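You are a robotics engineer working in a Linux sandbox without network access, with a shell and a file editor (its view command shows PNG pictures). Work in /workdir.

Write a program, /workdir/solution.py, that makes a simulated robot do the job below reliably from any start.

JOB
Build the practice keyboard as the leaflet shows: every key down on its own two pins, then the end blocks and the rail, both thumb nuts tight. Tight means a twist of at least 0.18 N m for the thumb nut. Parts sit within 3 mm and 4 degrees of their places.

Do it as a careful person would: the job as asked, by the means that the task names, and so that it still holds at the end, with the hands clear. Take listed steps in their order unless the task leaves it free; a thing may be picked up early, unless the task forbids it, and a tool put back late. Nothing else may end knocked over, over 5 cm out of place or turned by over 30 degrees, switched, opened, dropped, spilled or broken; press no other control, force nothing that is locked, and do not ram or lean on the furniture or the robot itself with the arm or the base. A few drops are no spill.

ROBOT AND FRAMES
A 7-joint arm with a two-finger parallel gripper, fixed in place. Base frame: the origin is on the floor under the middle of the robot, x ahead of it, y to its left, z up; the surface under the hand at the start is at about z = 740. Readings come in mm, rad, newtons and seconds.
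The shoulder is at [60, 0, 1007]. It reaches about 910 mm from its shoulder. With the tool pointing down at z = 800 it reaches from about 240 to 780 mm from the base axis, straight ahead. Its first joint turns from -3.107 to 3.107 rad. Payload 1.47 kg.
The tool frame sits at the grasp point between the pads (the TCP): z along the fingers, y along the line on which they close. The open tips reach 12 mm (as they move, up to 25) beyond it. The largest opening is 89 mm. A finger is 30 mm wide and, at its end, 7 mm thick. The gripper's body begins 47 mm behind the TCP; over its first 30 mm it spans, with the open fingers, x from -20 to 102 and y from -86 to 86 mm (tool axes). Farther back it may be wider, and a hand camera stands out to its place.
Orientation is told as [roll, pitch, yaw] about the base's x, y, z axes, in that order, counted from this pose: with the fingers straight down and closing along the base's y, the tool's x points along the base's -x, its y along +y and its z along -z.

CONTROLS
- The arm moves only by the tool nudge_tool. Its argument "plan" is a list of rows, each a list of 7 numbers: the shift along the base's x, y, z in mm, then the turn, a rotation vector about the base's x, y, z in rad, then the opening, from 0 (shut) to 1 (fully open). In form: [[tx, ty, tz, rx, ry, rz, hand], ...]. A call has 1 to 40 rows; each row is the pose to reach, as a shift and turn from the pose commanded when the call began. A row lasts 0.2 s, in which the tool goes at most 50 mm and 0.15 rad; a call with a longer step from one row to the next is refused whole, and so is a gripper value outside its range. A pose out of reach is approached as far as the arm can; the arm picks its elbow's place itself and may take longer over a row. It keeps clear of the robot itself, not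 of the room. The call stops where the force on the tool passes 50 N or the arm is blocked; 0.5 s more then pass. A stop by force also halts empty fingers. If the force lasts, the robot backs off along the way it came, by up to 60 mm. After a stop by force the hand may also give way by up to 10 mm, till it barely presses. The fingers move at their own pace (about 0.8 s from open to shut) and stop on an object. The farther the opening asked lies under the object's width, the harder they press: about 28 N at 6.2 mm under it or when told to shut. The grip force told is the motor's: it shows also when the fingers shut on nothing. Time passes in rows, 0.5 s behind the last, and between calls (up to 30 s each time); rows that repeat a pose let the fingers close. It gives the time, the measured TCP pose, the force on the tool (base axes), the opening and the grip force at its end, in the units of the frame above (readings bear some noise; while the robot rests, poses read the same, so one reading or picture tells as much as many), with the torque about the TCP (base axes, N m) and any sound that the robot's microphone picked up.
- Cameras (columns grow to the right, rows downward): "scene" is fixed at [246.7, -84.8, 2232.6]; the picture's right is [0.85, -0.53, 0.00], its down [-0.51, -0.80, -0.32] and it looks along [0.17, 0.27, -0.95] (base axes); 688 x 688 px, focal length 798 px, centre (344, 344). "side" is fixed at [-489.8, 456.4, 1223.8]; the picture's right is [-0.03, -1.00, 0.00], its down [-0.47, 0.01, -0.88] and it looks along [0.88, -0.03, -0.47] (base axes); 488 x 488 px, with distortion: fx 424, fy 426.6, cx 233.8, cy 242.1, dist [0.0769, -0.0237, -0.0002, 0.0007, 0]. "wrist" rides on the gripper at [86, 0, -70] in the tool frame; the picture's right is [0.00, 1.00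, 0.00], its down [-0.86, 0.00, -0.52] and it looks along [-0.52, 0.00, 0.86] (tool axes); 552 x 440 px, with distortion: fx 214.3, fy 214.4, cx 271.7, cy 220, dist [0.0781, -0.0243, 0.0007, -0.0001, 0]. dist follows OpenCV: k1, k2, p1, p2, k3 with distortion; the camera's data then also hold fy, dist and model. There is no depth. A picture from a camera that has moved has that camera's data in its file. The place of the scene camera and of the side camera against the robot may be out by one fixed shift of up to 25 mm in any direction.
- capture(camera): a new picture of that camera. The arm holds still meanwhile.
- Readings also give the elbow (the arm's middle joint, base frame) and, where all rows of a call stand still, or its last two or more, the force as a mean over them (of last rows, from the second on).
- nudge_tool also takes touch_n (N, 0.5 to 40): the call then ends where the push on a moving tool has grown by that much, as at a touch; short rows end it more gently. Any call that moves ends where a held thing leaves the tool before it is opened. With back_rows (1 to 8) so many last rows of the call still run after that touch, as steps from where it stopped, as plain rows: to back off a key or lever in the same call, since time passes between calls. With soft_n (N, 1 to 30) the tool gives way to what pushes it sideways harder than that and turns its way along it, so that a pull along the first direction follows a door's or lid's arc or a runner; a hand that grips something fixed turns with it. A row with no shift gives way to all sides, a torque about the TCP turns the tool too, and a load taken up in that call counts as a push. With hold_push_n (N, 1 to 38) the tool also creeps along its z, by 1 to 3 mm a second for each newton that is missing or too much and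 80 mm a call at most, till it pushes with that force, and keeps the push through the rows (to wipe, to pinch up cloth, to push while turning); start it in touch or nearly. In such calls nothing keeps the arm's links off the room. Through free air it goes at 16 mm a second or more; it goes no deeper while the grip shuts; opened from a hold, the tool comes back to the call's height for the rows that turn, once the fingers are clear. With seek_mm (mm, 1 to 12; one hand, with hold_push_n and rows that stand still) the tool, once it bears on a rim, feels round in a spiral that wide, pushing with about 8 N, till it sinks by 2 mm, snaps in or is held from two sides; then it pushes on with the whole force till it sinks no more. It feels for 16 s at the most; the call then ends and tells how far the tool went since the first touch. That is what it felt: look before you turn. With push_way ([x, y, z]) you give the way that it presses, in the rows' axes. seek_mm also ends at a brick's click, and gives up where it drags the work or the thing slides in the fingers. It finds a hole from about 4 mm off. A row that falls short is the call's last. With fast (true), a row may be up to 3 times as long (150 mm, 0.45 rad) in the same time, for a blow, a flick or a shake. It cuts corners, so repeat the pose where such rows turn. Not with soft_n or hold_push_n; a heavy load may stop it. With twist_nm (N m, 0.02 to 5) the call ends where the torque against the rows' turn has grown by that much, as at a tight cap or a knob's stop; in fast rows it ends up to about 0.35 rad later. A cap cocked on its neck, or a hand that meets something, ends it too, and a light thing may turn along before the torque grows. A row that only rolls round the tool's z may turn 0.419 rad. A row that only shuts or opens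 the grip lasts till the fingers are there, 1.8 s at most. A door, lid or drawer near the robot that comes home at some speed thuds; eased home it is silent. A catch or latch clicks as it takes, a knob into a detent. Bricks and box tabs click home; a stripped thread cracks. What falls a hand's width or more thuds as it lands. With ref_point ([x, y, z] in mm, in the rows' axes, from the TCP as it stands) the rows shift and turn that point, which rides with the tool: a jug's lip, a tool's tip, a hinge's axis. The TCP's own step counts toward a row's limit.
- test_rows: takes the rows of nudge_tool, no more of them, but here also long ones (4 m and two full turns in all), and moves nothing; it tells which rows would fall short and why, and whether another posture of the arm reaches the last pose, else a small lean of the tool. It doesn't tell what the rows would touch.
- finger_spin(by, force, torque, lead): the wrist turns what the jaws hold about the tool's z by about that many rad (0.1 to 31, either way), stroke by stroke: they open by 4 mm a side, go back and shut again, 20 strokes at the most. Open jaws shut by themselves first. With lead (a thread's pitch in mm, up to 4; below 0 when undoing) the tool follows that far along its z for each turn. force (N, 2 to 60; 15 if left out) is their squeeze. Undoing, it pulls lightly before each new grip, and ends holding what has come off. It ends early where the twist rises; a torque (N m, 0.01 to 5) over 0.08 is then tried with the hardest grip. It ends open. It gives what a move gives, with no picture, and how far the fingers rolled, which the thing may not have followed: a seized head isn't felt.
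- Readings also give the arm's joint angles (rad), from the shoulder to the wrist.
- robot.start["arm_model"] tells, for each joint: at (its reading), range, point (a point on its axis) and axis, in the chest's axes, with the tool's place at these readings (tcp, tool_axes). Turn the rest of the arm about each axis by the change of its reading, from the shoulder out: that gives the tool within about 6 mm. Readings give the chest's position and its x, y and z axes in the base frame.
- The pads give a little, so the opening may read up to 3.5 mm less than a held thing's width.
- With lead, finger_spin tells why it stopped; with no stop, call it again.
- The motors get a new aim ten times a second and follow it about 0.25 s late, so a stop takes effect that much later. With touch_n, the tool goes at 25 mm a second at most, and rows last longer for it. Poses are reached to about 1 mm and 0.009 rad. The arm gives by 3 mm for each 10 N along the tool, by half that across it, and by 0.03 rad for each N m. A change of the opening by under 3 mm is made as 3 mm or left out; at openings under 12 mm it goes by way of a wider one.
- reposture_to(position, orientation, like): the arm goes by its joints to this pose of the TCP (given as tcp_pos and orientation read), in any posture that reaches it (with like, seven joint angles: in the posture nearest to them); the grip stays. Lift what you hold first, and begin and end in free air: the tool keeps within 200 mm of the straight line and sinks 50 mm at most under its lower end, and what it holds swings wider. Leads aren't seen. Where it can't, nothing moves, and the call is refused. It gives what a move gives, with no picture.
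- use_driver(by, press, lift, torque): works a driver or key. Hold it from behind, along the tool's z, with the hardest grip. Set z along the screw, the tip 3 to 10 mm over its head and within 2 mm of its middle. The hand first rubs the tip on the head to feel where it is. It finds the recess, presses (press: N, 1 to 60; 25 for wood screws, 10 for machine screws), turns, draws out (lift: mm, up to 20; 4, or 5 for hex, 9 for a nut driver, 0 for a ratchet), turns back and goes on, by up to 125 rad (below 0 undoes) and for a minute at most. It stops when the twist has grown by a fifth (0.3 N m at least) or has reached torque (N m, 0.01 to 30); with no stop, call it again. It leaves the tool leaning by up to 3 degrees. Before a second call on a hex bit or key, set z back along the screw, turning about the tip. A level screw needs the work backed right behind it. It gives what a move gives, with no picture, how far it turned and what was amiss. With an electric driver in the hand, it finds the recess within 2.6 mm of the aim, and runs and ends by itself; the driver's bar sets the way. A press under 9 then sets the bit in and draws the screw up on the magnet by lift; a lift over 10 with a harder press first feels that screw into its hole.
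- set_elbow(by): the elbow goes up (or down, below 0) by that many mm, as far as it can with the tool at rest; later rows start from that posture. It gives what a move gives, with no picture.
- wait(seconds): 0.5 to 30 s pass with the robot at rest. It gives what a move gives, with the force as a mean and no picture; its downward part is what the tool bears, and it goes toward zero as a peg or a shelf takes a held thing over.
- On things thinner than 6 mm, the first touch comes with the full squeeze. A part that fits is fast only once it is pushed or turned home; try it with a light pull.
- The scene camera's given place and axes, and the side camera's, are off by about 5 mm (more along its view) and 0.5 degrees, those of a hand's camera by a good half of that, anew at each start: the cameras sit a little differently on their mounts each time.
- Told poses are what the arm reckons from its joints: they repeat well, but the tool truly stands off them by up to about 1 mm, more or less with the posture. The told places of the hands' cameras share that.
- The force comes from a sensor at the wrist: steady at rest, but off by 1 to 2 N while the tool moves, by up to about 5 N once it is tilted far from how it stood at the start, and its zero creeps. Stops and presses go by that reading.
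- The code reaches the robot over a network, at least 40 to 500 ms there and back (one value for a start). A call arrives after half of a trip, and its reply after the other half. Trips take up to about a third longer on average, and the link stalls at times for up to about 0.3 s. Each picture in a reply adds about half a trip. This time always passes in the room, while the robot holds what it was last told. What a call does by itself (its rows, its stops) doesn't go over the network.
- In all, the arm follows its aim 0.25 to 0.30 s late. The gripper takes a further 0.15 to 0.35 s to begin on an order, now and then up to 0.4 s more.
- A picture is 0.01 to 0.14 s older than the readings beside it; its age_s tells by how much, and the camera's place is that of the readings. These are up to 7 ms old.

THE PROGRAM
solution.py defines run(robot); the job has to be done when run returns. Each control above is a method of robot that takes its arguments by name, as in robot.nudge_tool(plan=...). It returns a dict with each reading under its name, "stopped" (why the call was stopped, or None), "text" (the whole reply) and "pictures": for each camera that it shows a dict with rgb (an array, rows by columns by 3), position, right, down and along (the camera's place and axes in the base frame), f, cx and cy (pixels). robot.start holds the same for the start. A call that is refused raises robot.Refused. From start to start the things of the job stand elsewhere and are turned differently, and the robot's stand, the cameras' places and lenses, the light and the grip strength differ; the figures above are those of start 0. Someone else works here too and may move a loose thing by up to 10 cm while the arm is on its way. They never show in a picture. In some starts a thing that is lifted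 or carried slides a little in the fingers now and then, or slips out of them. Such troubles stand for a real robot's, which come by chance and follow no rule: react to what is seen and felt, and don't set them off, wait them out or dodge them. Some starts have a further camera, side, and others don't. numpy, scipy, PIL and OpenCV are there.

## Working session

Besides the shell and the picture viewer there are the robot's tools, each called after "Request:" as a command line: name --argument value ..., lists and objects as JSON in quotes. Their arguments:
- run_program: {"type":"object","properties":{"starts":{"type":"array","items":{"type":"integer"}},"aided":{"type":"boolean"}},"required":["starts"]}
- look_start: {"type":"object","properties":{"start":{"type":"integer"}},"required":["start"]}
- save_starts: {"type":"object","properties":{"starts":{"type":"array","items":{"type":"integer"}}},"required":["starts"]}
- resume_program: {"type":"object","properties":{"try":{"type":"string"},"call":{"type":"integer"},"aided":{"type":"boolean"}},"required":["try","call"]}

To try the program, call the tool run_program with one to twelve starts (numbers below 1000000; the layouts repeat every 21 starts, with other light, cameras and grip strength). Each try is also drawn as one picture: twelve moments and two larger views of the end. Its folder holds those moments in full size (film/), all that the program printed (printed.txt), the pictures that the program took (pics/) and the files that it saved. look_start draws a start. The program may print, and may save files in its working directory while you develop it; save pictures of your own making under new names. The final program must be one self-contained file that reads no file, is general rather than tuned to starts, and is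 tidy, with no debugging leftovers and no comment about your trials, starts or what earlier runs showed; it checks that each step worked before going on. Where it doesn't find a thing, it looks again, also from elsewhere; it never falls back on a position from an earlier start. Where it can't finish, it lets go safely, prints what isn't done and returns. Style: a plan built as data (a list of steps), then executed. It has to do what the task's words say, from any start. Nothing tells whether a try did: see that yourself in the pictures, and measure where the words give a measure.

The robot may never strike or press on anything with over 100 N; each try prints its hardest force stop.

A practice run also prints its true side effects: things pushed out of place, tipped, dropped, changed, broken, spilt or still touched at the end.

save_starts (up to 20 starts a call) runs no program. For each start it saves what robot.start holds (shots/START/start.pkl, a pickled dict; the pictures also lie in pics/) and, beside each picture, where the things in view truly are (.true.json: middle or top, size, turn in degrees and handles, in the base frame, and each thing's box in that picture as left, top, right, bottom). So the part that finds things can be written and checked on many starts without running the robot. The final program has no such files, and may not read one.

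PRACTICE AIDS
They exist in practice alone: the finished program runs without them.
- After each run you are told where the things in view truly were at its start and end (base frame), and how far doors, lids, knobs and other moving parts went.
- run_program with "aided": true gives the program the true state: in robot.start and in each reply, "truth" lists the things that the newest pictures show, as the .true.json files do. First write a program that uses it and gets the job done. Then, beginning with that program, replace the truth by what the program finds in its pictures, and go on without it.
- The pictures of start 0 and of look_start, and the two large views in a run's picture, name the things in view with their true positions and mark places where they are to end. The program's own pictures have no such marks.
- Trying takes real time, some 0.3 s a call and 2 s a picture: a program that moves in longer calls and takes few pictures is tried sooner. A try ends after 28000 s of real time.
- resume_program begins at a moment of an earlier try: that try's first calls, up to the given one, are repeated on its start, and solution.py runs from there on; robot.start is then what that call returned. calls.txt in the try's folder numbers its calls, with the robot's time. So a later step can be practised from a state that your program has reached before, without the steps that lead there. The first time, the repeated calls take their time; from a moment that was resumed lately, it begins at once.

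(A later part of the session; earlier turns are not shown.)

```bash
cd /workdir && cat src/1_geo.py
```

```text
"""Builds the practice keyboard: white keys, black keys, end blocks, rail, thumb nuts.

The scene camera tells roughly where the parts lie. The wrist camera, calibrated on the
key bed, measures each part before the grip, in the grip, over its pins and in its seat.
Lengths are in mm, angles in rad, poses are 4 x 4 matrices.
"""
from dataclasses import dataclass, field
from functools import cache, cached_property
from itertools import chain, islice, product

import cv2
import numpy as np
from numpy.linalg import inv, norm
from scipy.optimize import least_squares
from scipy.spatial import Delaunay
from scipy.spatial.transform import Rotation


class Trouble(Exception):
    """A step did not work out."""


# ---------------------------------------------------------------------------- poses

def pose(shift=(0, 0, 0), turn=(0, 0, 0)):
    """The pose with this place and this rotation vector."""
    T = np.eye(4)
    T[:3, :3] = cv2.Rodrigues(np.array(turn, float))[0]
    T[:3, 3] = shift
    return T


def flat(x, y, z, yaw=0.0):
    return pose((x, y, z), (0, 0, yaw))


def nudged(v):
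    """A small pose from three shifts in mm and three turns in hundredths of a rad."""
    return pose(v[:3], np.asarray(v[3:6]) / 100)


def raised(T, dz):
    return pose((0, 0, dz)) @ T


def apply(T, points):
    return np.asarray(points, float) @ T[:3, :3].T + T[:3, 3]


def turn_of(R):
    return Rotation.from_matrix(R[:3, :3]).as_rotvec()


def yaw_of(T):
    return np.arctan2(T[1, 0] - T[0, 1], T[0, 0] + T[1, 1])


def tilt_of(T):
    return np.arccos(np.clip(T[2, 2], -1, 1))


def levelled(T, z):
    return flat(*T[:2, 3], z, yaw_of(T))


def wrap(angle):
    return (angle + np.pi) % (2 * np.pi) - np.pi


def apart(A, B):
    return norm(A[:2, 3] - B[:2, 3])


def between(A, B, share):
    T = pose(turn=share * turn_of(B @ inv(A))) @ A
    T[:3, 3] = A[:3, 3] + share * (B[:3, 3] - A[:3, 3])
    return T


def lattice(*axes):
    return np.array(list(product(*axes)), float)


def on_level(spots, z):
    return np.c_[spots, np.full(len(spots), z)]


def grown(boxes, margin):
    return [np.add(box, (-margin, margin) * 3) for box in boxes]


def inside(points, boxes):
    bounds = np.reshape(boxes, (-1, 1, 3, 2))
    return ((points > bounds[..., 0]) & (points < bounds[..., 1])).all(2).any(0)


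def box_points(box, step):
    """Points throughout a box (x0, x1, y0, y1, z0, z1), its corners included."""
    return lattice(*(np.linspace(a, b, int((b - a) / step) + 2) for a, b in np.reshape(box, (3, 2))))


# ---------------------------------------------------------------------------- the kit
# A part's frame lies on its underside, with y along it towards the keyboard's rear.

UPRIGHT = np.eye(4)
ASKEW = 6.5                     # a part that is raised farther from a resting pose lies on top of something


@dataclass(eq=False)
class Shape:
    name: str
    stuff: str                  # its colour where no face tells another
    boxes: list                 # its solid, as boxes (x0, x1, y0, y1, z0, z1)
    faces: list                 # (colour, corners counter-clockwise from above, sides that show poorly...)
    probes: list = None         # (colour, points): what tells it from other things
    anchor: tuple = None        # (colour, y): a spot on its axis that a search starts from
    least_match: float = 0.0    # below this match of its probes it is something else
    height: float = 0.0         # of its main top face
    width: float = 0.0          # between the jaws
    grip_y: float = 0.0         # where along it the jaws take it
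    grip_z: float = 0.0         # how high over its underside the finger tips end
    holes: tuple = ()           # where along it the pins go in; the first goes in first
    bore: float = 2.05          # the radius of these holes
    dot: tuple = None           # (x, hue in degrees) of a white key's dot
    foot: int = -1              # the end that it can stand on: -1 for the front, 1 for the rear
    other_faces: dict = None    # of a part of one colour: what faces up in its other lying poses
    rim: np.ndarray = field(init=False)
    rim_along: np.ndarray = field(init=False)
    rim_colour: np.ndarray = field(init=False)

    def __post_init__(self):
        rim, along, colours = [], [], []
        for colour, corners, *faint in self.faces:
            corners = np.array(corners, float)
            for side, (a, b) in enumerate(zip(corners, np.roll(corners, -1, 0))):
                length = norm(b - a)
                count = 0 if side in faint else int(np.clip(length / 3, 10, 36)) if length > 5 else 1
                margin = min(1.5 / length, 0.5)
                for share in np.linspace(margin, 1 - margin, count):
                    rim.append(a + share * (b - a))
                    along.append((b - a) / length)
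                    colours.append(colour)
        self.rim, self.rim_along, self.rim_colour = np.array(rim), np.array(along), np.array(colours)

    @property
    def half_length(self):
        return max(box[3] for box in self.boxes)

    def body(self, step=20):
        return np.vstack([box_points(box, step) for box in self.boxes])

    @cached_property
    def skin(self):
        """Points spread evenly over its outside, in no order, with their normals and colours."""
        points, normals = [], []
        for (index, box), axis, side in product(enumerate(self.boxes), range(3), (0, 1)):
            normal = np.eye(3)[axis] * (2 * side - 1)
            face = lattice(*([(a, b)[side]] if i == axis else np.arange(a + (b - a) % 1.5 / 2, b, 1.5)
                             for i, (a, b) in enumerate(np.reshape(box, (3, 2)))))
            covered = inside(face + 0.2 * normal, self.boxes) | inside(face - 0.2 * normal, self.boxes[:index])
            points.append(face[~covered])
            normals.append(np.tile(normal, (len(points[-1]), 1)))
        order = np.random.default_rng(0).permutation(sum(map(len, points)))
        points, normals = np.vstack(points)[order], np.vstack(normals)[order]
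        colours = np.full(len(points), self.stuff, object)
        for colour, corners, *_ in self.faces:
            corners = np.array(corners)
            within = Delaunay(corners[:, :2]).find_simplex(points[:, :2], tol=0.001) >= 0
            colours[within & (points[:, 2] > corners[:, 2].min() - 1)] = colour
        for y in self.holes:
            colours[(np.hypot(points[:, 0], points[:, 1] - y) < self.bore) & (points[:, 2] == 0)] = "hole"
        return points, normals, colours

    def distance(self, A, B):
        """How far its points are apart, at the most, between two poses."""
        return norm(apply(A, self.body()) - apply(B, self.body()), axis=1).max()

    def propped(self, T, down):
        """Whether at T it lies on top of something, if down is the like pose on the bare table."""
        offsets = apply(T, self.body()) - apply(down, self.body())
        return norm(offsets[offsets[:, 2] > 0], axis=1).max(initial=0) > ASKEW

    def resting(self, turn):
        """Its pose, turned by this rotation vector, as it comes to rest on a table at the origin."""
        middle = pose((0, 0, -self.height / 2))
        T = max((pose(turn=(pitch, 0, 0)) @ pose(turn=turn) @ middle for pitch in np.linspace(-0.08, 0.08, 65)),
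                key=lambda T: apply(T, self.body())[:, 2].min())
        return raised(T, -apply(T, self.body())[:, 2].min())

    @cached_property
    def lying(self):
        """Its resting poses: upright, on one side, upside down, on the other side."""
        return [UPRIGHT] + [self.resting((0, k * np.pi / 2, 0)) for k in (1, 2, 3)]

    @cached_property
    def standing(self):
        return self.resting((-self.foot * np.pi / 2, 0, 0))

    def nearest_rest(self, T, level):
        """The resting pose that T is most like, T told in the way that goes with it, and T set down on the table."""
        rests = [UPRIGHT, self.standing, *self.lying[1:]]
        _, rest, T = min(((tilt_of(way @ inv(rest)) + 0.04 * rank, rest, way) for rank, rest in enumerate(rests)
                          for way in self.ways(T)), key=lambda option: option[0])
        down, middle = levelled(T @ inv(rest), level) @ rest, (0, 0, self.height / 2)
        down[:2, 3] += (apply(T, middle) - apply(down, middle))[:2]
        return rest, T, down

    def ways(self, T):
        """The poses in which it looks and fits just as it does at T."""
        if self is THUMB_NUT:
            return [T @ flat(0, 0, 0, turn) for turn in np.arange(0, 2 * np.pi, np.pi / 12)]
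        if self is RAIL:
            return [T @ flat(0, 0, 0, turn) @ face for turn in (0, np.pi) for face in self.lying[::2]]
        return [T]


def oblong(x0, x1, y0, y1, z):
    return [(x0, y0, z), (x1, y0, z), (x1, y1, z), (x0, y1, z)]


def disc(x, y, z, radius, count=12):
    angles = np.arange(count) * 2 * np.pi / count
    radius = radius / np.cos(np.pi / count)
    return [(x + radius * np.cos(a), y + radius * np.sin(a), z) for a in angles]


def drum(radius, z0, z1, count):
    """Boxes that make up an upright cylinder."""
    angles = (np.arange(count) + 0.5) * np.pi / 2 / count
    return [(-x, x, -y, y, z0, z1) for x, y in zip(radius * np.cos(angles), radius * np.sin(angles))]


def key_probes(half, beside, rear, front, colour, top):
    """Probes for a key's red felt, bare end and playing face; beside is sure to be off the key."""
    across = (3.2 - half, half - 3.2)
    return [("red", lattice(across, (rear - 45, rear - 36, rear - 28), [20])),
            ("wood", lattice(across, (rear - 19, rear - 5), [20])),
            (colour, lattice((-2.5, 2.5), np.linspace(front, rear - 56, 8), [top])),
            ("not red", lattice((-beside, beside), (rear - 42, rear - 30), [20]))]


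def white_key(name, half, head, hue, grip_z):
    """half: half the tail's width; head: the middle of the head, from the tail's axis."""
    left, right, top = head - 11.25, head + 11.25, 20.0
    outline = [(left, -95), (right, -95), (right, -44.7), (half, -44.7), (half, 46.3),
               (-half, 46.3), (-half, -44.7), (left, -44.7)]
    outline = [(x, y, top) for i, (x, y) in enumerate(outline)
               if norm(np.subtract((x, y), outline[i - 1])) > 0.1]
    return Shape(
        name, "wood", [(-half, half, -44.7, 95, 0, top), (left, right, -95, -44.7, 0, top)],
        [("ivory", outline), ("red", oblong(-half, half, 46.3, 71.4, top)),
         ("wood", oblong(-half, half, 71.4, 95, top)), ("hole", disc(0, 83.1, top, 2.05)),
         ("dot", disc(head, -73.3, top, 8.5, 20))],
        key_probes(half, half + 4, 95, -58, "ivory", top)
        + [("ivory", lattice((left + 3, right - 3), (-91, -58, -49), [top]))],
        ("red", 59), 0.75, top, 2 * half, 0.0, grip_z, (83.1, -70), dot=(head, hue))


def bar_probes(half, length, top):
    along = np.linspace(8 - length, length - 8, 12)
    return [("mahogany", lattice((4 - half, 0, half - 4), along, [top])),
            ("mahogany", lattice((4 - half, half - 4), (6 - length, length - 5), [top])),
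            ("not mahogany", lattice((-half - 5, half + 5), along, [top])),
            ("green", lattice((-half - 14, half + 14), along, [top])),
            ("green", lattice((-6, 6), (-length - 14, length + 14), [top]))]


WHITE_KEYS = {key.name: key for key in (
    white_key("C", 6.4, 4.85, -5, 9), white_key("D", 6.3, 0.0, -47, 9), white_key("E", 6.4, -4.85, -83, 9),
    white_key("F", 6.05, 5.2, -135, 13), white_key("G", 6.05, 1.7, 111, 9), white_key("A", 6.05, -1.7, 60, 9),
    white_key("B", 6.05, -5.2, 30, 9), white_key("high C", 11.25, 0.0, -5, 13))}
WHITE_KEY = Shape("white key", "wood", WHITE_KEYS["D"].boxes, [], key_probes(6.3, 16, 95, -58, "ivory", 20),
                  ("red", 59), 0.75, 20)
BLACK_KEY = Shape(
    "black key", "wood", [(-6.05, 6.05, -68.5, 68.5, 0, 20), (-5, 5, -64, 18.4, 20, 31.2)],
    [("red", oblong(-6.05, 6.05, 20, 44.8, 20), 0), ("wood", oblong(-6.05, 6.05, 44.8, 68.5, 20)),
     ("hole", disc(0, 56.4, 20, 2.05)), ("black", oblong(-5, 5, -64, 19, 20), 0, 1, 3),
     ("black", oblong(-4.65, 4.65, -64, 18.4, 31.2), 1, 3)],
    key_probes(6.05, 10, 68.5, -58, "black", 28), ("red", 32), 0.75, 20, 12.1, -10.0, 16, (56.4, -50))
BLOCK_PROFILE = [(-95, 0), (95, 0), (95, 31), (-80, 31), (-95, 22.5)]
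END_BLOCK = Shape(
    "end block", "mahogany",
    [(-14.8, 14.8, -80, 95, 0, 31), (-14.8, 14.8, -86, -80, 0, 27.6), (-14.8, 14.8, -95, -86, 0, 22.5)],
    [("mahogany", [(-14.8, -95, 22.5), (14.8, -95, 22.5), (14.8, -80, 31), (14.8, 95, 31),
                   (-14.8, 95, 31), (-14.8, -80, 31)]), ("hole", disc(0, 58.1, 31, 3.6, 18))],
    bar_probes(14.8, 95, 28), ("mahogany", 0), 0.86, 31, 29.6, -10.0, 22, (58.1, -55), 3.4, foot=1,
    other_faces={1: [("mahogany", [(-14.8, y, z) for y, z in BLOCK_PROFILE[::-1]])],
                 2: [("mahogany", oblong(-14.8, 14.8, -95, 95, 0)[::-1]),
                     ("hole", disc(0, 58.1, 0, 3.6)[::-1]), ("hole", disc(0, -55, 0, 3.4)[::-1])],
                 3: [("mahogany", [(14.8, y, z) for y, z in BLOCK_PROFILE])]})
RAIL = Shape(
    "rail", "mahogany", [(-11, 11, -125, 125, 0, 12)],
    [("mahogany", oblong(-11, 11, -125, 125, 12)),
     ("hole", disc(0, 110.3, 12, 3.9, 18)), ("hole", disc(0, -110.3, 12, 3.9))],
    bar_probes(11, 125, 12), ("mahogany", 0), 0.86, 12, 22, 20.0, 4, (110.3, -110.3), 3.9)
THUMB_NUT = Shape(
    "thumb nut", "brass", drum(12.5, 4.4, 14.4, 5) + drum(6.6, 0, 4.4, 3),
    [("brass", disc(0, 0, 14.4, 12.2, 36)), ("hole", disc(0, 0, 14.4, 3.1))],
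    [("brass", np.array(disc(0, 0, 14.4, 8))), ("not brass", np.array(disc(0, 0, 14.4, 16))),
     ("green", np.array(disc(0, 0, 14.4, 22)))], ("brass", 0), 0.86, 14.4, 24.4, 0.0, 4, (0,), 3.1,
    other_faces={2: [("brass", disc(0, 0, 4.4, 12.2, 36)[::-1]), ("hole", disc(0, 0, 0, 3.1)[::-1])]})

KINDS = [*WHITE_KEYS.values(), BLACK_KEY, END_BLOCK, RAIL, THUMB_NUT]

BED_HALF = (129.8, 102.75)
BOARD_TOP, BOARD_BEVEL, FELT_TOP, STUD_TOP = 14.6, 0.5, 22.0, 72.0
REAR_PIN_Y, REAR_PIN_TOP, FRONT_PIN_TOP, DOWEL_TOP = 83.2, 48.0, 35.5, 32.0
STUD_X, STUD_Y = 110.3, 57.9
WHITE_X = (-87.1, -58.75, -30.4, -16.95, 10.07, 36.93, 63.9, 82.25)
BLACK_X = (-72.85, -44.65, -3.36, 23.5, 50.36)
PINS = np.vstack([lattice(WHITE_X + BLACK_X, [REAR_PIN_Y], [REAR_PIN_TOP]),
                  lattice([x + key.dot[0] for x, key in zip(WHITE_X, WHITE_KEYS.values())], [-70], [FRONT_PIN_TOP]),
                  lattice(BLACK_X, [-23], [FRONT_PIN_TOP]),
                  lattice((-STUD_X, STUD_X), [STUD_Y], [STUD_TOP]), lattice((-STUD_X, STUD_X), [-55], [DOWEL_TOP])])
KEY_BED = Shape(
    "key bed", "wood",
    [(-129.8, 129.8, -102.75, 102.75, 0, BOARD_TOP),
     (-93.9, 93.9, -82.7, -10.3, BOARD_TOP, FELT_TOP), (-93.9, 93.9, 70.6, 94.9, BOARD_TOP, FELT_TOP)],
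    [("wood", oblong(-129.8, 129.8, -102.75, 102.75, BOARD_TOP)),
     ("green", oblong(-93.9, 93.9, -82.7, -10.3, FELT_TOP)), ("green", oblong(-93.9, 93.9, 70.6, 94.9, FELT_TOP))],
    [("wood", lattice(np.linspace(-120, 120, 7), (2, 30, 58), [18])),
     ("wood", lattice((-122, -102, 102, 122), np.linspace(-94, 94, 5), [18])),
     ("green", lattice(np.linspace(-85, 85, 5), (-76, -46, -17, 82), [18])),
     ("green", np.vstack([lattice((-140, 140), np.linspace(-90, 90, 5), [18]),
                          lattice(np.linspace(-110, 110, 5), (-113, 113), [18])]))],
    ("wood", 30), 0.82, 18)


def assembled(parts):
    """The shape of the key bed with these parts, as (shape, seat), on it."""
    boxes, faces = list(KEY_BED.boxes), list(KEY_BED.faces)
    for shape, seat in parts:
        for box in shape.boxes:
            corners = apply(seat, box_points(box, np.inf))
            boxes.append(np.c_[corners.min(0), corners.max(0)].ravel())
        faces += [(colour, apply(seat, corners), *faint) for colour, corners, *faint in shape.faces if colour != "hole"]
    return Shape("keyboard", "wood", boxes, faces)


# The leaflet stands on the table and leans back; its frame lies in the middle of its lower edge.
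LEAFLET_HALF, LEAFLET_RUN, LEAFLET_RISE = 212.0, 152.0, 260.0
```

```bash
cd /workdir && cat src/2_vision.py
```

```text
# ---------------------------------------------------------------------------- pictures

# Means and spreads of log(red / green), log(blue / green), log(green), less those of the table.
COLOURS = {
    "green": [((0.0, 0.0, -0.05), (0.06, 0.06, 0.35)), ((0.02, -0.04, -0.9), (0.08, 0.1, 0.5)),
              ((-0.17, -0.11, -0.3), (0.1, 0.08, 0.4))],
    "ivory": [((0.22, 0.13, 0.58), (0.05, 0.06, 0.25))],
    "wood": [((0.37, -0.16, 0.25), (0.07, 0.09, 0.25)), ((0.28, -0.02, 0.6), (0.06, 0.06, 0.15))],
    "flank": [((0.36, -0.36, -0.7), (0.09, 0.14, 0.35))],
    "red": [((1.08, 0.22, -0.85), (0.17, 0.1, 0.3)), ((0.72, 0.22, -0.25), (0.12, 0.07, 0.2))],
    "black": [((0.21, 0.14, -1.1), (0.06, 0.1, 0.55))],
    "mahogany": [((0.58, 0.06, -0.9), (0.15, 0.1, 0.4)), ((0.38, 0.15, -0.15), (0.07, 0.06, 0.25))],
    "brass": [((0.52, -1.0, -0.1), (0.14, 0.32, 0.35)), ((0.25, -0.4, 0.7), (0.12, 0.25, 0.15))],
}

CELLS, GRID = 600, 4                # the table is mapped in so many cells of so many mm each way
REACHES = (6, 4, 2.5, 1.5, 1.5)     # within so many pixels an edge is looked for, round by round

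# How far a part's pose may be off before it is measured, as for nudged().
ON_TABLE = (6, 6, 1.0, 0.3, 0.3, 5)
ROUND_ON_TABLE = (6, 6, 1.0, 0.3, 0.3, 0.01)
LYING = (4, 4, 0.3, 0.1, 0.1, 3)
ON_BED = (3, 3, 0.7, 0.05, 0.05, 1.5)
IN_SEAT = (2, 2, 0.7, 0.3, 0.3, 1.5)
FIRM_IN_JAWS = (0.8, 2, 0.3, 0.2, 0.5, 1)
LOOSE_IN_JAWS = (0.8, 4, 2, 4, 0.7, 1)


def cells(spots):
    """The index of the spots in a map of the table."""
    return tuple(np.moveaxis(np.clip(np.round(spots / GRID).astype(int) + CELLS // 2, 0, CELLS - 1), -1, 0))


def log_colours(rgb):
    logs = np.log(cv2.GaussianBlur(rgb.astype(np.float32), (0, 0), 0.6) + 6)
    return np.dstack([logs[..., 0] - logs[..., 1], logs[..., 2] - logs[..., 1], logs[..., 1]])


def table_colour(rgb):
    """The green of the table in this picture, against which all other colours are told."""
    colours = log_colours(rgb).reshape(-1, 3)
    lit = colours[colours[:, 2] > 3.7]
    limit = min(np.percentile(lit[:, 0], 8) + 0.07, -0.02)
    return np.median(lit[lit[:, 0] < limit], axis=0)


def told_pose(picture):
    axes = np.column_stack([picture["right"], picture["down"], picture["along"]])
    return pose(picture["position"], turn_of(axes))


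def sample(image, uv):
    """The image at the pixel places uv; 0 outside of it."""
    flat_uv = uv.reshape(-1, 2).astype(np.float32)
    count = len(flat_uv)
    flat_uv = np.vstack([flat_uv, np.zeros((1024 - count % 1024, 2), np.float32)]).reshape(-1, 1024, 2)
    values = cv2.remap(image, flat_uv, None, cv2.INTER_LINEAR)
    return values.reshape(-1, *image.shape[2:])[:count].reshape(uv.shape[:-1] + image.shape[2:])


def hidden(points, eye, boxes):
    """Which of the points are hidden from the eye by the boxes (all in one frame)."""
    rays = eye - points
    rays = np.where(np.abs(rays) < 1e-9, 1e-9, rays)
    covered = np.zeros(len(points), bool)
    for box in boxes:
        low, high = np.reshape(box, (3, 2)).T
        a, b = (low + 0.05 - points) / rays, (high - 0.05 - points) / rays
        enter, leave = np.minimum(a, b).max(1), np.maximum(a, b).min(1)
        covered |= (leave > np.maximum(enter, 0)) & (enter < 1)
    return covered


class View:
    """A picture with the pose of its camera and the solids that are known to be in its way."""

    def __init__(self, picture, camera, green, tool=None):
        self.image = picture["rgb"].astype(np.float32)
        self.camera, self.tool = camera, tool
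        self.focal = np.array([picture["f"], picture.get("fy", picture["f"])])
        self.centre = np.array([picture["cx"], picture["cy"]]) - 0.45
        self.lens = np.array(picture.get("dist", np.zeros(5)), float)
        self.solids = []                                    # (pose, boxes)
        self.colours = log_colours(picture["rgb"]) - green.astype(np.float32)
        likely = {name: sum(np.exp(-0.5 * (((self.colours - np.float32(mean)) / np.float32(spread)) ** 2).sum(2))
                            for mean, spread in modes) for name, modes in COLOURS.items()}
        total = sum(likely.values()) + 1e-4
        self.chance = {name: value / total for name, value in likely.items()}
        self.chance["dot"] = 1 - self.chance["ivory"]
        brightness = self.colours[..., 2]
        around = cv2.dilate(brightness, np.ones((9, 9), np.uint8))
        self.chance["hole"] = np.clip((around - brightness) / 0.5, 0, 1) * (brightness < -0.4)

    def pixels(self, seen):
        """The pixel places of points that are given in the camera's frame."""
        depth = np.maximum(seen[..., 2], 1e-3)
        x, y = seen[..., 0] / depth, seen[..., 1] / depth
        r2 = np.minimum(x * x + y * y, 3.2)
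        k1, k2, p1, p2, k3 = self.lens
        gain = 1 + r2 * (k1 + r2 * (k2 + r2 * k3))
        bent = np.stack([x * gain + 2 * p1 * x * y + p2 * (r2 + 2 * x * x),
                         y * gain + p1 * (r2 + 2 * y * y) + 2 * p2 * x * y], -1)
        return np.clip(bent * self.focal + self.centre, -1e4, 1e4)

    def project(self, points):
        return self.pixels(apply(inv(self.camera), points))

    def shows(self, points):
        uv = self.project(points)
        free = (uv > 3).all(1) & (uv < np.array(self.image.shape[1::-1]) - 4).all(1)
        for T, boxes in self.solids:
            back = inv(T)
            free &= ~hidden(apply(back, points), apply(back, self.camera[:3, 3]), boxes)
        return free

    def chance_at(self, colour, points):
        if colour.startswith("not "):
            return 1 - self.chance_at(colour[4:], points)
        return sample(self.chance[colour], self.project(points))


def match(view, probes, places, level):
    """How well the probes fit at each of the places (x, y, yaw): from 0 to 1."""
    cos, sin = np.cos(places[:, 2:3]), np.sin(places[:, 2:3])
    score = np.ones(len(places))
    for colour, points in probes:
        x, y, z = points.T
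        world = np.stack([places[:, :1] + cos * x - sin * y, places[:, 1:2] + sin * x + cos * y,
                          np.broadcast_to(level + z, (len(places), len(z)))], -1)
        score *= 0.02 + view.chance_at(colour, world.astype(np.float32)).mean(1)
    return score ** (1 / len(probes))


def polish(view, probes, place, level, steps=((3, 0.04), (2, 0.025), (1.5, 0.015), (1, 0.01), (0.7, 0.005))):
    """Climbs to the best match near a place, by steps of (shift, turn)."""
    for shift, turn in steps:
        places = place + lattice(*[np.arange(-2, 3)] * 3) * (shift, shift, turn)
        scores = match(view, probes, places, level)
        weights = np.exp((scores - scores.max()) / 0.004)
        place = weights @ places / weights.sum()
    return scores.max(), place


def search(view, shape, level, spots):
    """The poses at which the shape lies on the table, with its anchor among the spots; best first."""
    colour, anchor_y = shape.anchor
    spots = spots[view.chance_at(colour, on_level(spots, level + shape.height)) > 0.45]
    spots = spots[::len(spots) // 2500 + 1]
    yaws = np.zeros(1) if shape is THUMB_NUT else np.arange(0, 2 * np.pi if anchor_y else np.pi, np.radians(5))
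    if shape is THUMB_NUT:
        spots = (spots[:, None] + lattice((-4, 4), (-4, 4))).reshape(-1, 2)
    if not len(spots):
        return []
    places = np.vstack([np.c_[spots + anchor_y * np.array([np.sin(yaw), -np.cos(yaw)]), np.full(len(spots), yaw)]
                        for yaw in yaws])
    rough = [(name, points[::len(points) // 6 + 1]) for name, points in shape.probes]
    scores = np.concatenate([match(view, rough, chunk, level) for chunk in np.array_split(places, len(yaws))])
    anchors = np.tile(spots, (len(yaws), 1))
    found = []
    for _ in range(30):
        best = scores.argmax()
        if scores[best] < 0.6 * shape.least_match:
            break
        scores[norm(anchors - anchors[best], axis=1) < max(16, shape.width)] = 0
        score, (x, y, yaw) = polish(view, shape.probes, places[best], level)
        if score > shape.least_match:
            found.append((score, flat(x, y, level, yaw)))
    kept = []
    for score, T in sorted(found, key=lambda hit: -hit[0]):
        offsets = [np.abs(apply(inv(other), T[:3, 3])) for _, other in kept]
        if all(x > 15 or y > shape.half_length + 8 for x, y, _ in offsets):
            kept.append((score, T))
    return kept


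def search_bed(view, keyboard, level, spots):
    """The best match and pose of the keyboard, as far as it is built, among the spots."""
    faces = [(colour, np.array(corners)) for colour, corners, *_ in keyboard.faces]
    groups = {}
    for x, y in lattice(np.arange(-122, 123, 6.1), np.arange(-95, 96, 9.5)):
        depths = [cv2.pointPolygonTest(corners[:, :2].astype(np.float32), (x, y), True) for _, corners in faces]
        over = [(corners[0, 2], -depth, colour) for depth, (colour, corners) in zip(depths, faces) if depth > -2]
        z, outside, colour = max(over)
        if outside < -3:
            groups.setdefault((colour, y > 0), []).append((x, y, z))
    rim = np.vstack([lattice((-140, 140), np.linspace(-90, 90, 5), [BOARD_TOP]),
                     lattice(np.linspace(-110, 110, 5), (-113, 113), [BOARD_TOP])])
    chance = np.random.default_rng(0)
    probes = [(colour, chance.permutation(points)[:40]) for (colour, _), points in groups.items() if len(points) > 12]
    probes += [("green", chance.permutation(rim))] * 2
    rough = [(colour, points[:7]) for colour, points in probes[:-1]]
    places = np.vstack([np.c_[spots, np.full(len(spots), yaw)] for yaw in np.arange(0, 2 * np.pi, 0.09)])
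    scores = np.concatenate([match(view, rough, chunk, level) for chunk in np.array_split(places, 70)])
    steps = ((5, 0.05), (3, 0.025), (2, 0.015), (1, 0.01))
    score, (x, y, yaw) = max((polish(view, probes, places[i], level, steps) for i in np.argsort(-scores)[:5]),
                             key=lambda hit: hit[0])
    return score, flat(x, y, level, yaw)


def name_white_key(view, T):
    """Which white key lies at T, by the hue of its dot and by its outline, and its pose."""
    guesses = []
    for key in WHITE_KEYS.values():
        place, share = refine(view, key, T, ON_TABLE, (4, 2.5, 1.5))
        head, hue = key.dot
        dot, ivory = (np.median(sample(view.colours, view.project(apply(place, spots))), axis=0)
                      for spots in (disc(head, -73.3, 20, 6.2, 16), lattice((-2, 2), np.linspace(-55, 35, 8), [20])))
        red, blue, _ = dot - ivory
        misfit = abs(wrap(np.arctan2(blue, red) - np.radians(hue))) - 2.5 * share
        guesses.append((misfit, key, levelled(place, T[2, 3])))
    return min(guesses, key=lambda guess: guess[0])[1:]


def find_parts(view, shapes, level, spots):
    """The parts of these shapes that lie on the table among the spots, as (shape, pose)."""
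    parts = []
    if any(shape.dot for shape in shapes):
        parts += [name_white_key(view, T) for _, T in search(view, WHITE_KEY, level, spots)]
    for shape in shapes:
        if not shape.dot:
            parts += [(shape, T) for _, T in search(view, shape, level, spots)]
    return [(shape, T) for shape, T in parts if shape in shapes]


def table_spots(view, level):
    """A grid of the places within the arm's reach that the view shows on the table."""
    green = cv2.morphologyEx((view.chance["green"] > 0.8).astype(np.uint8), cv2.MORPH_OPEN, np.ones((7, 7)))
    count, labels, stats, _ = cv2.connectedComponentsWithStats(green)
    spots = lattice(np.arange(-400, 1100, GRID), np.arange(-1000, 1000, GRID))
    if count < 2:
        return spots[:0]
    areas = stats[1:, cv2.CC_STAT_AREA]
    patches = np.isin(labels, 1 + np.flatnonzero(areas > 0.15 * areas.max()))
    hull = cv2.convexHull(np.argwhere(patches)[:, ::-1].astype(np.int32))
    table = cv2.fillConvexPoly(np.zeros(green.shape, np.float32), hull, 1)
    spots = spots[norm(spots, axis=1) < 1080]
    return spots[sample(table, view.project(on_level(spots, level))) > 0.5]


def find_leaflet(view, level, spots):
    """The leaflet's pose and how well it matches."""
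    def on_sheet(across, up):
        return np.array([(x, s * LEAFLET_RUN, s * LEAFLET_RISE) for x in across for s in up])

    across = np.linspace(-200, 200, 7)
    probes = [("ivory", on_sheet(across, (0.04, 0.3, 0.6, 0.96))),
              ("ivory", on_sheet((-202, 202), np.linspace(0.05, 0.95, 6))),
              ("green", lattice(across, [-10], [0])),
              ("not ivory", np.vstack([on_sheet((-224, 224), (0.1, 0.4, 0.7)), on_sheet(across, [1.06])]))]
    places = np.array([(x, y, np.arctan2(y, x) - np.pi / 2 + turn)
                       for x, y in spots for turn in np.arange(-1.3, 1.31, 0.1)])
    scores = match(view, probes, places, level)
    steps = [(10, 0.05), (6, 0.03), (4, 0.02), (2, 0.01)]
    score, (x, y, yaw) = max((polish(view, probes, places[i], level, steps) for i in np.argsort(-scores)[:6]),
                             key=lambda hit: hit[0])
    return score, flat(x, y, level, yaw)


def in_sight(view, shape, T):
    """Which of the shape's rim points the view shows with the shape at T."""
    return view.shows(apply(T, shape.rim)) & ~hidden(shape.rim, apply(inv(T), view.camera[:3, 3]), shape.boxes)


def top_match(view, shape, T):
    """The share of the shape's top that shows in its own colours with the shape at T."""
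    points, normals, colours = shape.skin
    eye = apply(inv(T), view.camera[:3, 3])
    top = (normals[:, 2] > 0) & (points[:, 2] >= shape.height) & view.shows(apply(T, points))
    top &= ~hidden(points, eye, shape.boxes)
    points, colours = apply(T, points[top]), colours[top]
    return sum(view.chance_at(colour, points[colours == colour]).sum() for colour in set(colours)) / max(len(points), 1)


def trace(view, shape, T, reach):
    """Finds the shape's edges within reach pixels of where the pose T puts them.

    Gives the rim points found, their pixel places and normals, and how many were looked for.
    """
    visible = in_sight(view, shape, T)
    points, colours = shape.rim[visible], shape.rim_colour[visible]
    if not len(points):
        return points, np.zeros((0, 2)), np.zeros((0, 2)), 0
    uv = view.project(apply(T, points))
    along = view.project(apply(T, points + shape.rim_along[visible])) - uv
    along /= norm(along, axis=1, keepdims=True) + 1e-9
    outward = along[:, ::-1] * (-1, 1)
    offsets = np.arange(-reach - 2.5, reach + 2.51, 0.25)
    line = uv[:, None] + offsets[:, None] * outward[:, None]
    profile = sum(sample(view.image, line + k * along[:, None]) for k in (-0.8, 0, 0.8)) / 3
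    slope = norm(profile[:, 4:] - profile[:, :-4], axis=2)
    offsets, line = offsets[2:-2], line[:, 2:-2]
    fitting = np.zeros_like(slope)
    for colour in set(colours):
        rows = colours == colour
        sides = line[rows] + np.reshape((-1.8, 1.8), (2, 1, 1, 1)) * outward[rows, None]
        if colour == "hole":
            # Anything may show in a hole; its rim is the edge that has the part's own top outside.
            top = np.median(sample(view.image, uv[rows] + 3 * outward[rows]), axis=0)
            inner, outer = norm(sample(view.image, sides) - top, axis=3) + 2
            fitting[rows] = (inner / (inner + outer)) ** 4
        else:
            inner, outer = sample(view.chance[colour], sides)
            fitting[rows] = (0.1 + inner) * (1.4 - outer)
    peak = (slope >= np.roll(slope, 1, 1)) & (slope >= np.roll(slope, -1, 1)) & (np.abs(offsets) <= reach)
    merit = peak * np.sqrt(slope) * fitting * np.exp(-0.5 * (offsets / reach) ** 2)
    rows, best = np.arange(len(points)), merit.argmax(1)
    top = slope[rows, best]
    weight = np.maximum(slope - 0.5 * top[:, None], 0) * (np.abs(offsets - offsets[best, None]) <= 1.5)
    shift = weight @ offsets / (weight.sum(1) + 1e-9)
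    good = (top > 4) & (merit[rows, best] > 0)
    return points[good], (uv + shift[:, None] * outward)[good], outward[good], len(points)


def adjust(views, shape, arrange, spread, reaches):
    """Fits numbers x, expected within spread of 0, to the shape's edges in the views.

    arrange(x) puts the views' cameras in place and gives the shape's pose. The answer is that
    pose, x, and the share of the visible edges that were found where the fit puts them.
    """
    spread = np.array(spread, float)
    scaled = np.zeros(len(spread))

    def misses(scaled):
        T = arrange(scaled * spread)
        return np.concatenate([((view.project(apply(T, points)) - uv) * outward).sum(1)
                               for view, (points, uv, outward, _) in zip(views, edges)])

    def costs(scaled):
        miss = misses(scaled) / max(0.35, reach / 5)
        return np.r_[0.6 * np.sign(miss) * np.sqrt(np.log1p(miss ** 2)), scaled]

    for reach in reaches:
        edges = [trace(view, shape, arrange(scaled * spread), reach) for view in views]
        scaled = least_squares(costs, scaled, max_nfev=10).x
    looked_for = sum(count for *_, count in edges)
    share = (np.abs(misses(scaled)) < 0.8).sum() / max(looked_for, 25)
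    return arrange(scaled * spread), scaled * spread, share


def refine(view, shape, T, spread, reaches=REACHES):
    """The shape's pose near T from its edges, and the share of them that fit."""
    T, _, share = adjust([view], shape, lambda x: T @ nudged(x), spread, reaches)
    return T, share


# ---------------------------------------------------------------------------- parts in any pose

# The colours that a surface may show, lit or in the shade, and how much each counts.
LOOKS = {
    "green": {"green": 1}, "wood": {"wood": 1, "flank": 1, "black": 0.2}, "ivory": {"ivory": 1, "black": 0.3},
    "red": {"red": 1, "mahogany": 0.6}, "black": {"black": 1}, "brass": {"brass": 1, "flank": 0.5},
    "mahogany": {"mahogany": 1, "red": 0.8, "black": 0.4}, "hole": {"hole": 1}, "dot": {"dot": 1, "ivory": 0.5},
}

# For each stage of a hunt: its step, its skin points, the poses kept, and their turns and rolls that are tried next.
HUNT_STAGES = ((3, 250, 12, (1, 1)), (2, 700, 2, (2, 8)), (3, 500, 8, (1, 1)),
               (1.5, 1000, 3, (1, 1)), (1, 4000, 1, (1, 1)))


class Clues:
    """Tells for each pixel of a view how much better a colour explains it than the known things do."""

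    def __init__(self, view, points, colours):
        """points: the known surfaces; where their colours are not among LOOKS, anything may show."""
        self.view = view
        height, width = view.image.shape[:2]
        seen = apply(inv(view.camera), points)
        u, v = (view.pixels(seen) / 3).astype(int).T
        order = np.argsort(-seen[:, 2])
        order = order[((seen[:, 2] > 30) & (u >= 0) & (v >= 0) & (u <= width // 3) & (v <= height // 3))[order]]
        drawn = np.full((height // 3 + 1, width // 3 + 1), "", object)
        drawn[v[order], u[order]] = colours[order]
        depth = np.full(drawn.shape, 1e4, np.float32)
        depth[v[order], u[order]] = seen[order, 2]
        self.depth = np.kron(cv2.medianBlur(depth, 3), np.ones((3, 3), np.float32))[:height, :width]

        def about(name, blur):
            there = np.kron(drawn == name, np.ones((3, 3), np.float32))[:height, :width]
            return np.minimum((1 + blur) * cv2.GaussianBlur(there, (0, 0), blur), 1)

        fit = {name: sum(weight * view.chance[colour] for colour, weight in looks.items())
               for name, looks in LOOKS.items()}
        unknown = cv2.erode(about("", 1), np.ones((7, 7)))
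        known = np.max([about(name, 3 if name == "green" else 0.8) * fit[name] for name in LOOKS]
                       + [about("any", 2), unknown], 0)
        clear = np.zeros((height, width), np.uint8)
        clear[2:-2, 2:-2] = 1
        for T, boxes in view.solids:
            for box in grown(boxes, 1):
                corners = apply(inv(view.camera) @ T, box_points(box, 12))
                ahead = corners[corners[:, 2] > 10]
                if len(ahead) > 2:
                    cv2.fillConvexPoly(clear, cv2.convexHull(view.pixels(ahead).astype(np.int32)), 0)
        self.gain = np.float32([clear * np.log((0.1 + fit[name]) / (0.1 + known)) for name in LOOKS])

    def for_any_of(self, shape, points):
        """How much the pixels at these points speak for some colour of the shape."""
        kinds = [i for i, name in enumerate(LOOKS) if name in set(shape.skin[2]) - {"hole", "dot"}]
        return sample(cv2.GaussianBlur(self.gain[kinds].max(0), (0, 0), 2), self.view.project(points))


class Hunt:
    """Looks for a part that may lie in any way, by the clues of several views and the relief under it."""

    def __init__(self, clues, shape, relief, level):
        self.clues, self.shape, self.relief, self.level = clues, shape, relief, level
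        self.solid = cv2.erode(np.float32(relief), np.ones((3, 3)))
        self.kinds = np.array([list(LOOKS).index(colour) for colour in shape.skin[2]])
        self.middle = pose((0, 0, shape.height / 2))

    def support(self, poses, count):
        """How much speaks for the part at each of the poses, by so many points of its skin."""
        points, normals = (np.float32(values[:count]) for values in self.shape.skin[:2])

        def placed(frames):
            turns = np.float32(frames[:, :3, :3]).transpose(0, 2, 1)
            return points @ turns + np.float32(frames[:, None, :3, 3]), normals @ turns

        world, _ = placed(poses)
        total = -np.clip((self.solid[cells(world[..., :2])] - world[..., 2] - 1.5) / 6, 0, 1).mean(1)
        for clue in self.clues:
            seen, outward = placed(inv(clue.view.camera) @ poses)
            facing = np.maximum(-np.einsum("ijk,ijk->ij", outward, seen), 0) / norm(seen, axis=2)
            last = np.array(clue.depth.shape[::-1]) - 1
            u, v = np.clip(clue.view.pixels(seen) + 0.5, 0, last).astype(int).transpose(2, 0, 1)
            gain = clue.gain[self.kinds[:count], v, u] * (seen[..., 2] < clue.depth[v, u] + 6)
            total += (facing * gain).mean(1) / len(self.clues)
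        return 4 * total

    def climb(self, T, spread, count):
        """The best supported pose near T, and its support."""
        chance, middle = np.random.default_rng(0), self.middle
        swing = 96 / self.shape.half_length
        spread = spread * np.array([1, 1.5, 1, swing, 6, swing])
        for _ in range(7):
            steps = chance.normal(size=(40, 6)) * spread
            steps = np.vstack([steps, -steps])
            scores = self.support(T @ middle @ np.array([nudged(step) for step in steps]) @ inv(middle), count)
            best = steps[np.argsort(-scores)[:12]]
            T = T @ middle @ nudged(best.mean(0)) @ inv(middle)
            spread = 0.5 * spread + 0.45 * np.sqrt((best ** 2).mean(0))
        return self.support(T[None], count)[0], T

    def likely_axes(self, near):
        """Poses whose y axes run where the views show something as long as the part."""
        step, reach = 4, 50
        length = int(0.9 * self.shape.half_length / step) * (self.shape is not THUMB_NUT)
        heights = np.arange(7, 92, 6)
        across = np.arange(-reach - length, reach + length + 1) * step
        grid = np.stack(np.meshgrid(near[0, 3] + across, near[1, 3] + across, self.level + heights, indexing="ij"), -1)
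        volume = np.moveaxis(sum(clue.for_any_of(self.shape, grid) for clue in self.clues), 2, 0).copy()
        shares, size = np.linspace(-1, 1, 11), 2 * reach + 1
        rods = list(product(np.arange(0, np.pi, 0.07) if length else [0], *[range(0, len(heights), 2)] * 2))
        best, which = np.full((size, size), -np.inf), np.zeros((size, size), int)
        for index, (yaw, front, rear) in enumerate(rods):
            if length or front == rear:
                offsets = np.c_[np.interp(shares, (-1, 1), (front, rear)),
                                length * (1 + np.outer(shares, (-np.sin(yaw), np.cos(yaw))))]
                score = sum(volume[k, i:i + size, j:j + size] for k, i, j in np.round(offsets).astype(int))
                which[score > best] = index
                best = np.maximum(best, score)
        for _ in range(5):
            i, j = np.unravel_index(best.argmax(), best.shape)
            best[max(i - 5, 0):i + 6, max(j - 5, 0):j + 6] = -np.inf
            yaw, front, rear = rods[which[i, j]]
            pitch = np.arctan2(heights[rear] - heights[front], 2 * length * step)
            yield flat(*grid[i + length, j + length, (front + rear) // 2], yaw) @ pose(turn=(pitch, 0, 0))

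    def likely_falls(self, near):
        """The best supported of many poses in which a part that fell from the pose near may lie on the relief."""
        chance, count = np.random.default_rng(0), 30000
        scatter = chance.normal(size=(3, count)) * chance.choice((0.4, 1, 2), count)
        middles, yaws = near[:2, 3] + 25 * scatter[:2].T, yaw_of(near) + 0.3 * scatter[2]
        along = np.linspace(-1, 1, 31) * self.shape.half_length
        under = self.relief[cells(middles[:, None] + along[:, None] * np.c_[-np.sin(yaws), np.cos(yaws)][:, None])]
        slopes = np.linspace(-0.3, 0.3, 13)
        heights = np.array([(under - slope * along).max(1) for slope in slopes])
        pitches = slopes[heights.argmin(0)] + chance.normal(0, 0.04, count)
        rolls = chance.integers(0, 8, count) * np.pi / 4
        poses = np.tile(np.eye(4), (count, 1, 1))
        poses[:, :3, :3] = Rotation.from_euler("ZXY", np.c_[yaws, pitches, rolls]).as_matrix()
        poses[:, :3, 3] = np.c_[middles, heights.min(0) + self.shape.height / 2 + chance.uniform(-10, 4, count)]
        poses = poses @ inv(self.middle)
        for keep, points in ((1500, 100), (30, 500)):
            scores = np.concatenate([self.support(chunk, points) for chunk in np.array_split(poses, 20)])
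            poses = poses[np.argsort(-scores)[:keep]]
        return list(poses)

    def best_about(self, near):
        """The best supported pose about the pose near, and its support."""
        def turned(turns, rolls):
            return [flat(0, 0, 0, turn) @ pose(turn=(0, roll, 0)) @ inv(self.middle)
                    for turn, roll in 2 * np.pi * lattice(range(turns), range(rolls)) / (turns, rolls)]

        turns = 4 if self.shape is THUMB_NUT else 2
        guesses = [axis @ way for axis in self.likely_axes(near) for way in turned(turns, 4)]
        guesses += [near] + self.likely_falls(near)
        for spread, count, keep, ways in HUNT_STAGES:
            found = sorted((self.climb(T, spread, count) for T in guesses), key=lambda hit: -hit[0])
            distinct = []
            for _, T in found:
                if len(distinct) < keep and all(self.shape.distance(T, other) > 5 for other in distinct):
                    distinct.append(T)
            guesses = [T @ self.middle @ way for T in distinct for way in turned(*ways)]
        return found[0]


def tell_way_up(views, shape, T, level):
    """The pose of a part of one colour that lies on the table about T, by the edges of its upper face."""
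    x, y, _ = apply(T, (0, 0, shape.height / 2))
    fits = []
    for (k, faces), turn in product({0: shape.faces, **shape.other_faces}.items(), (0, np.pi)):
        place = flat(x, y, level, np.arctan2(-T[0, 1], T[1, 1]) + turn)
        fits.append(adjust(views, Shape(shape.name, shape.stuff, shape.boxes, faces),
                           lambda v: place @ nudged(v) @ shape.lying[k], LYING, REACHES))
    return max(fits, key=lambda fit: fit[2])[0]
```

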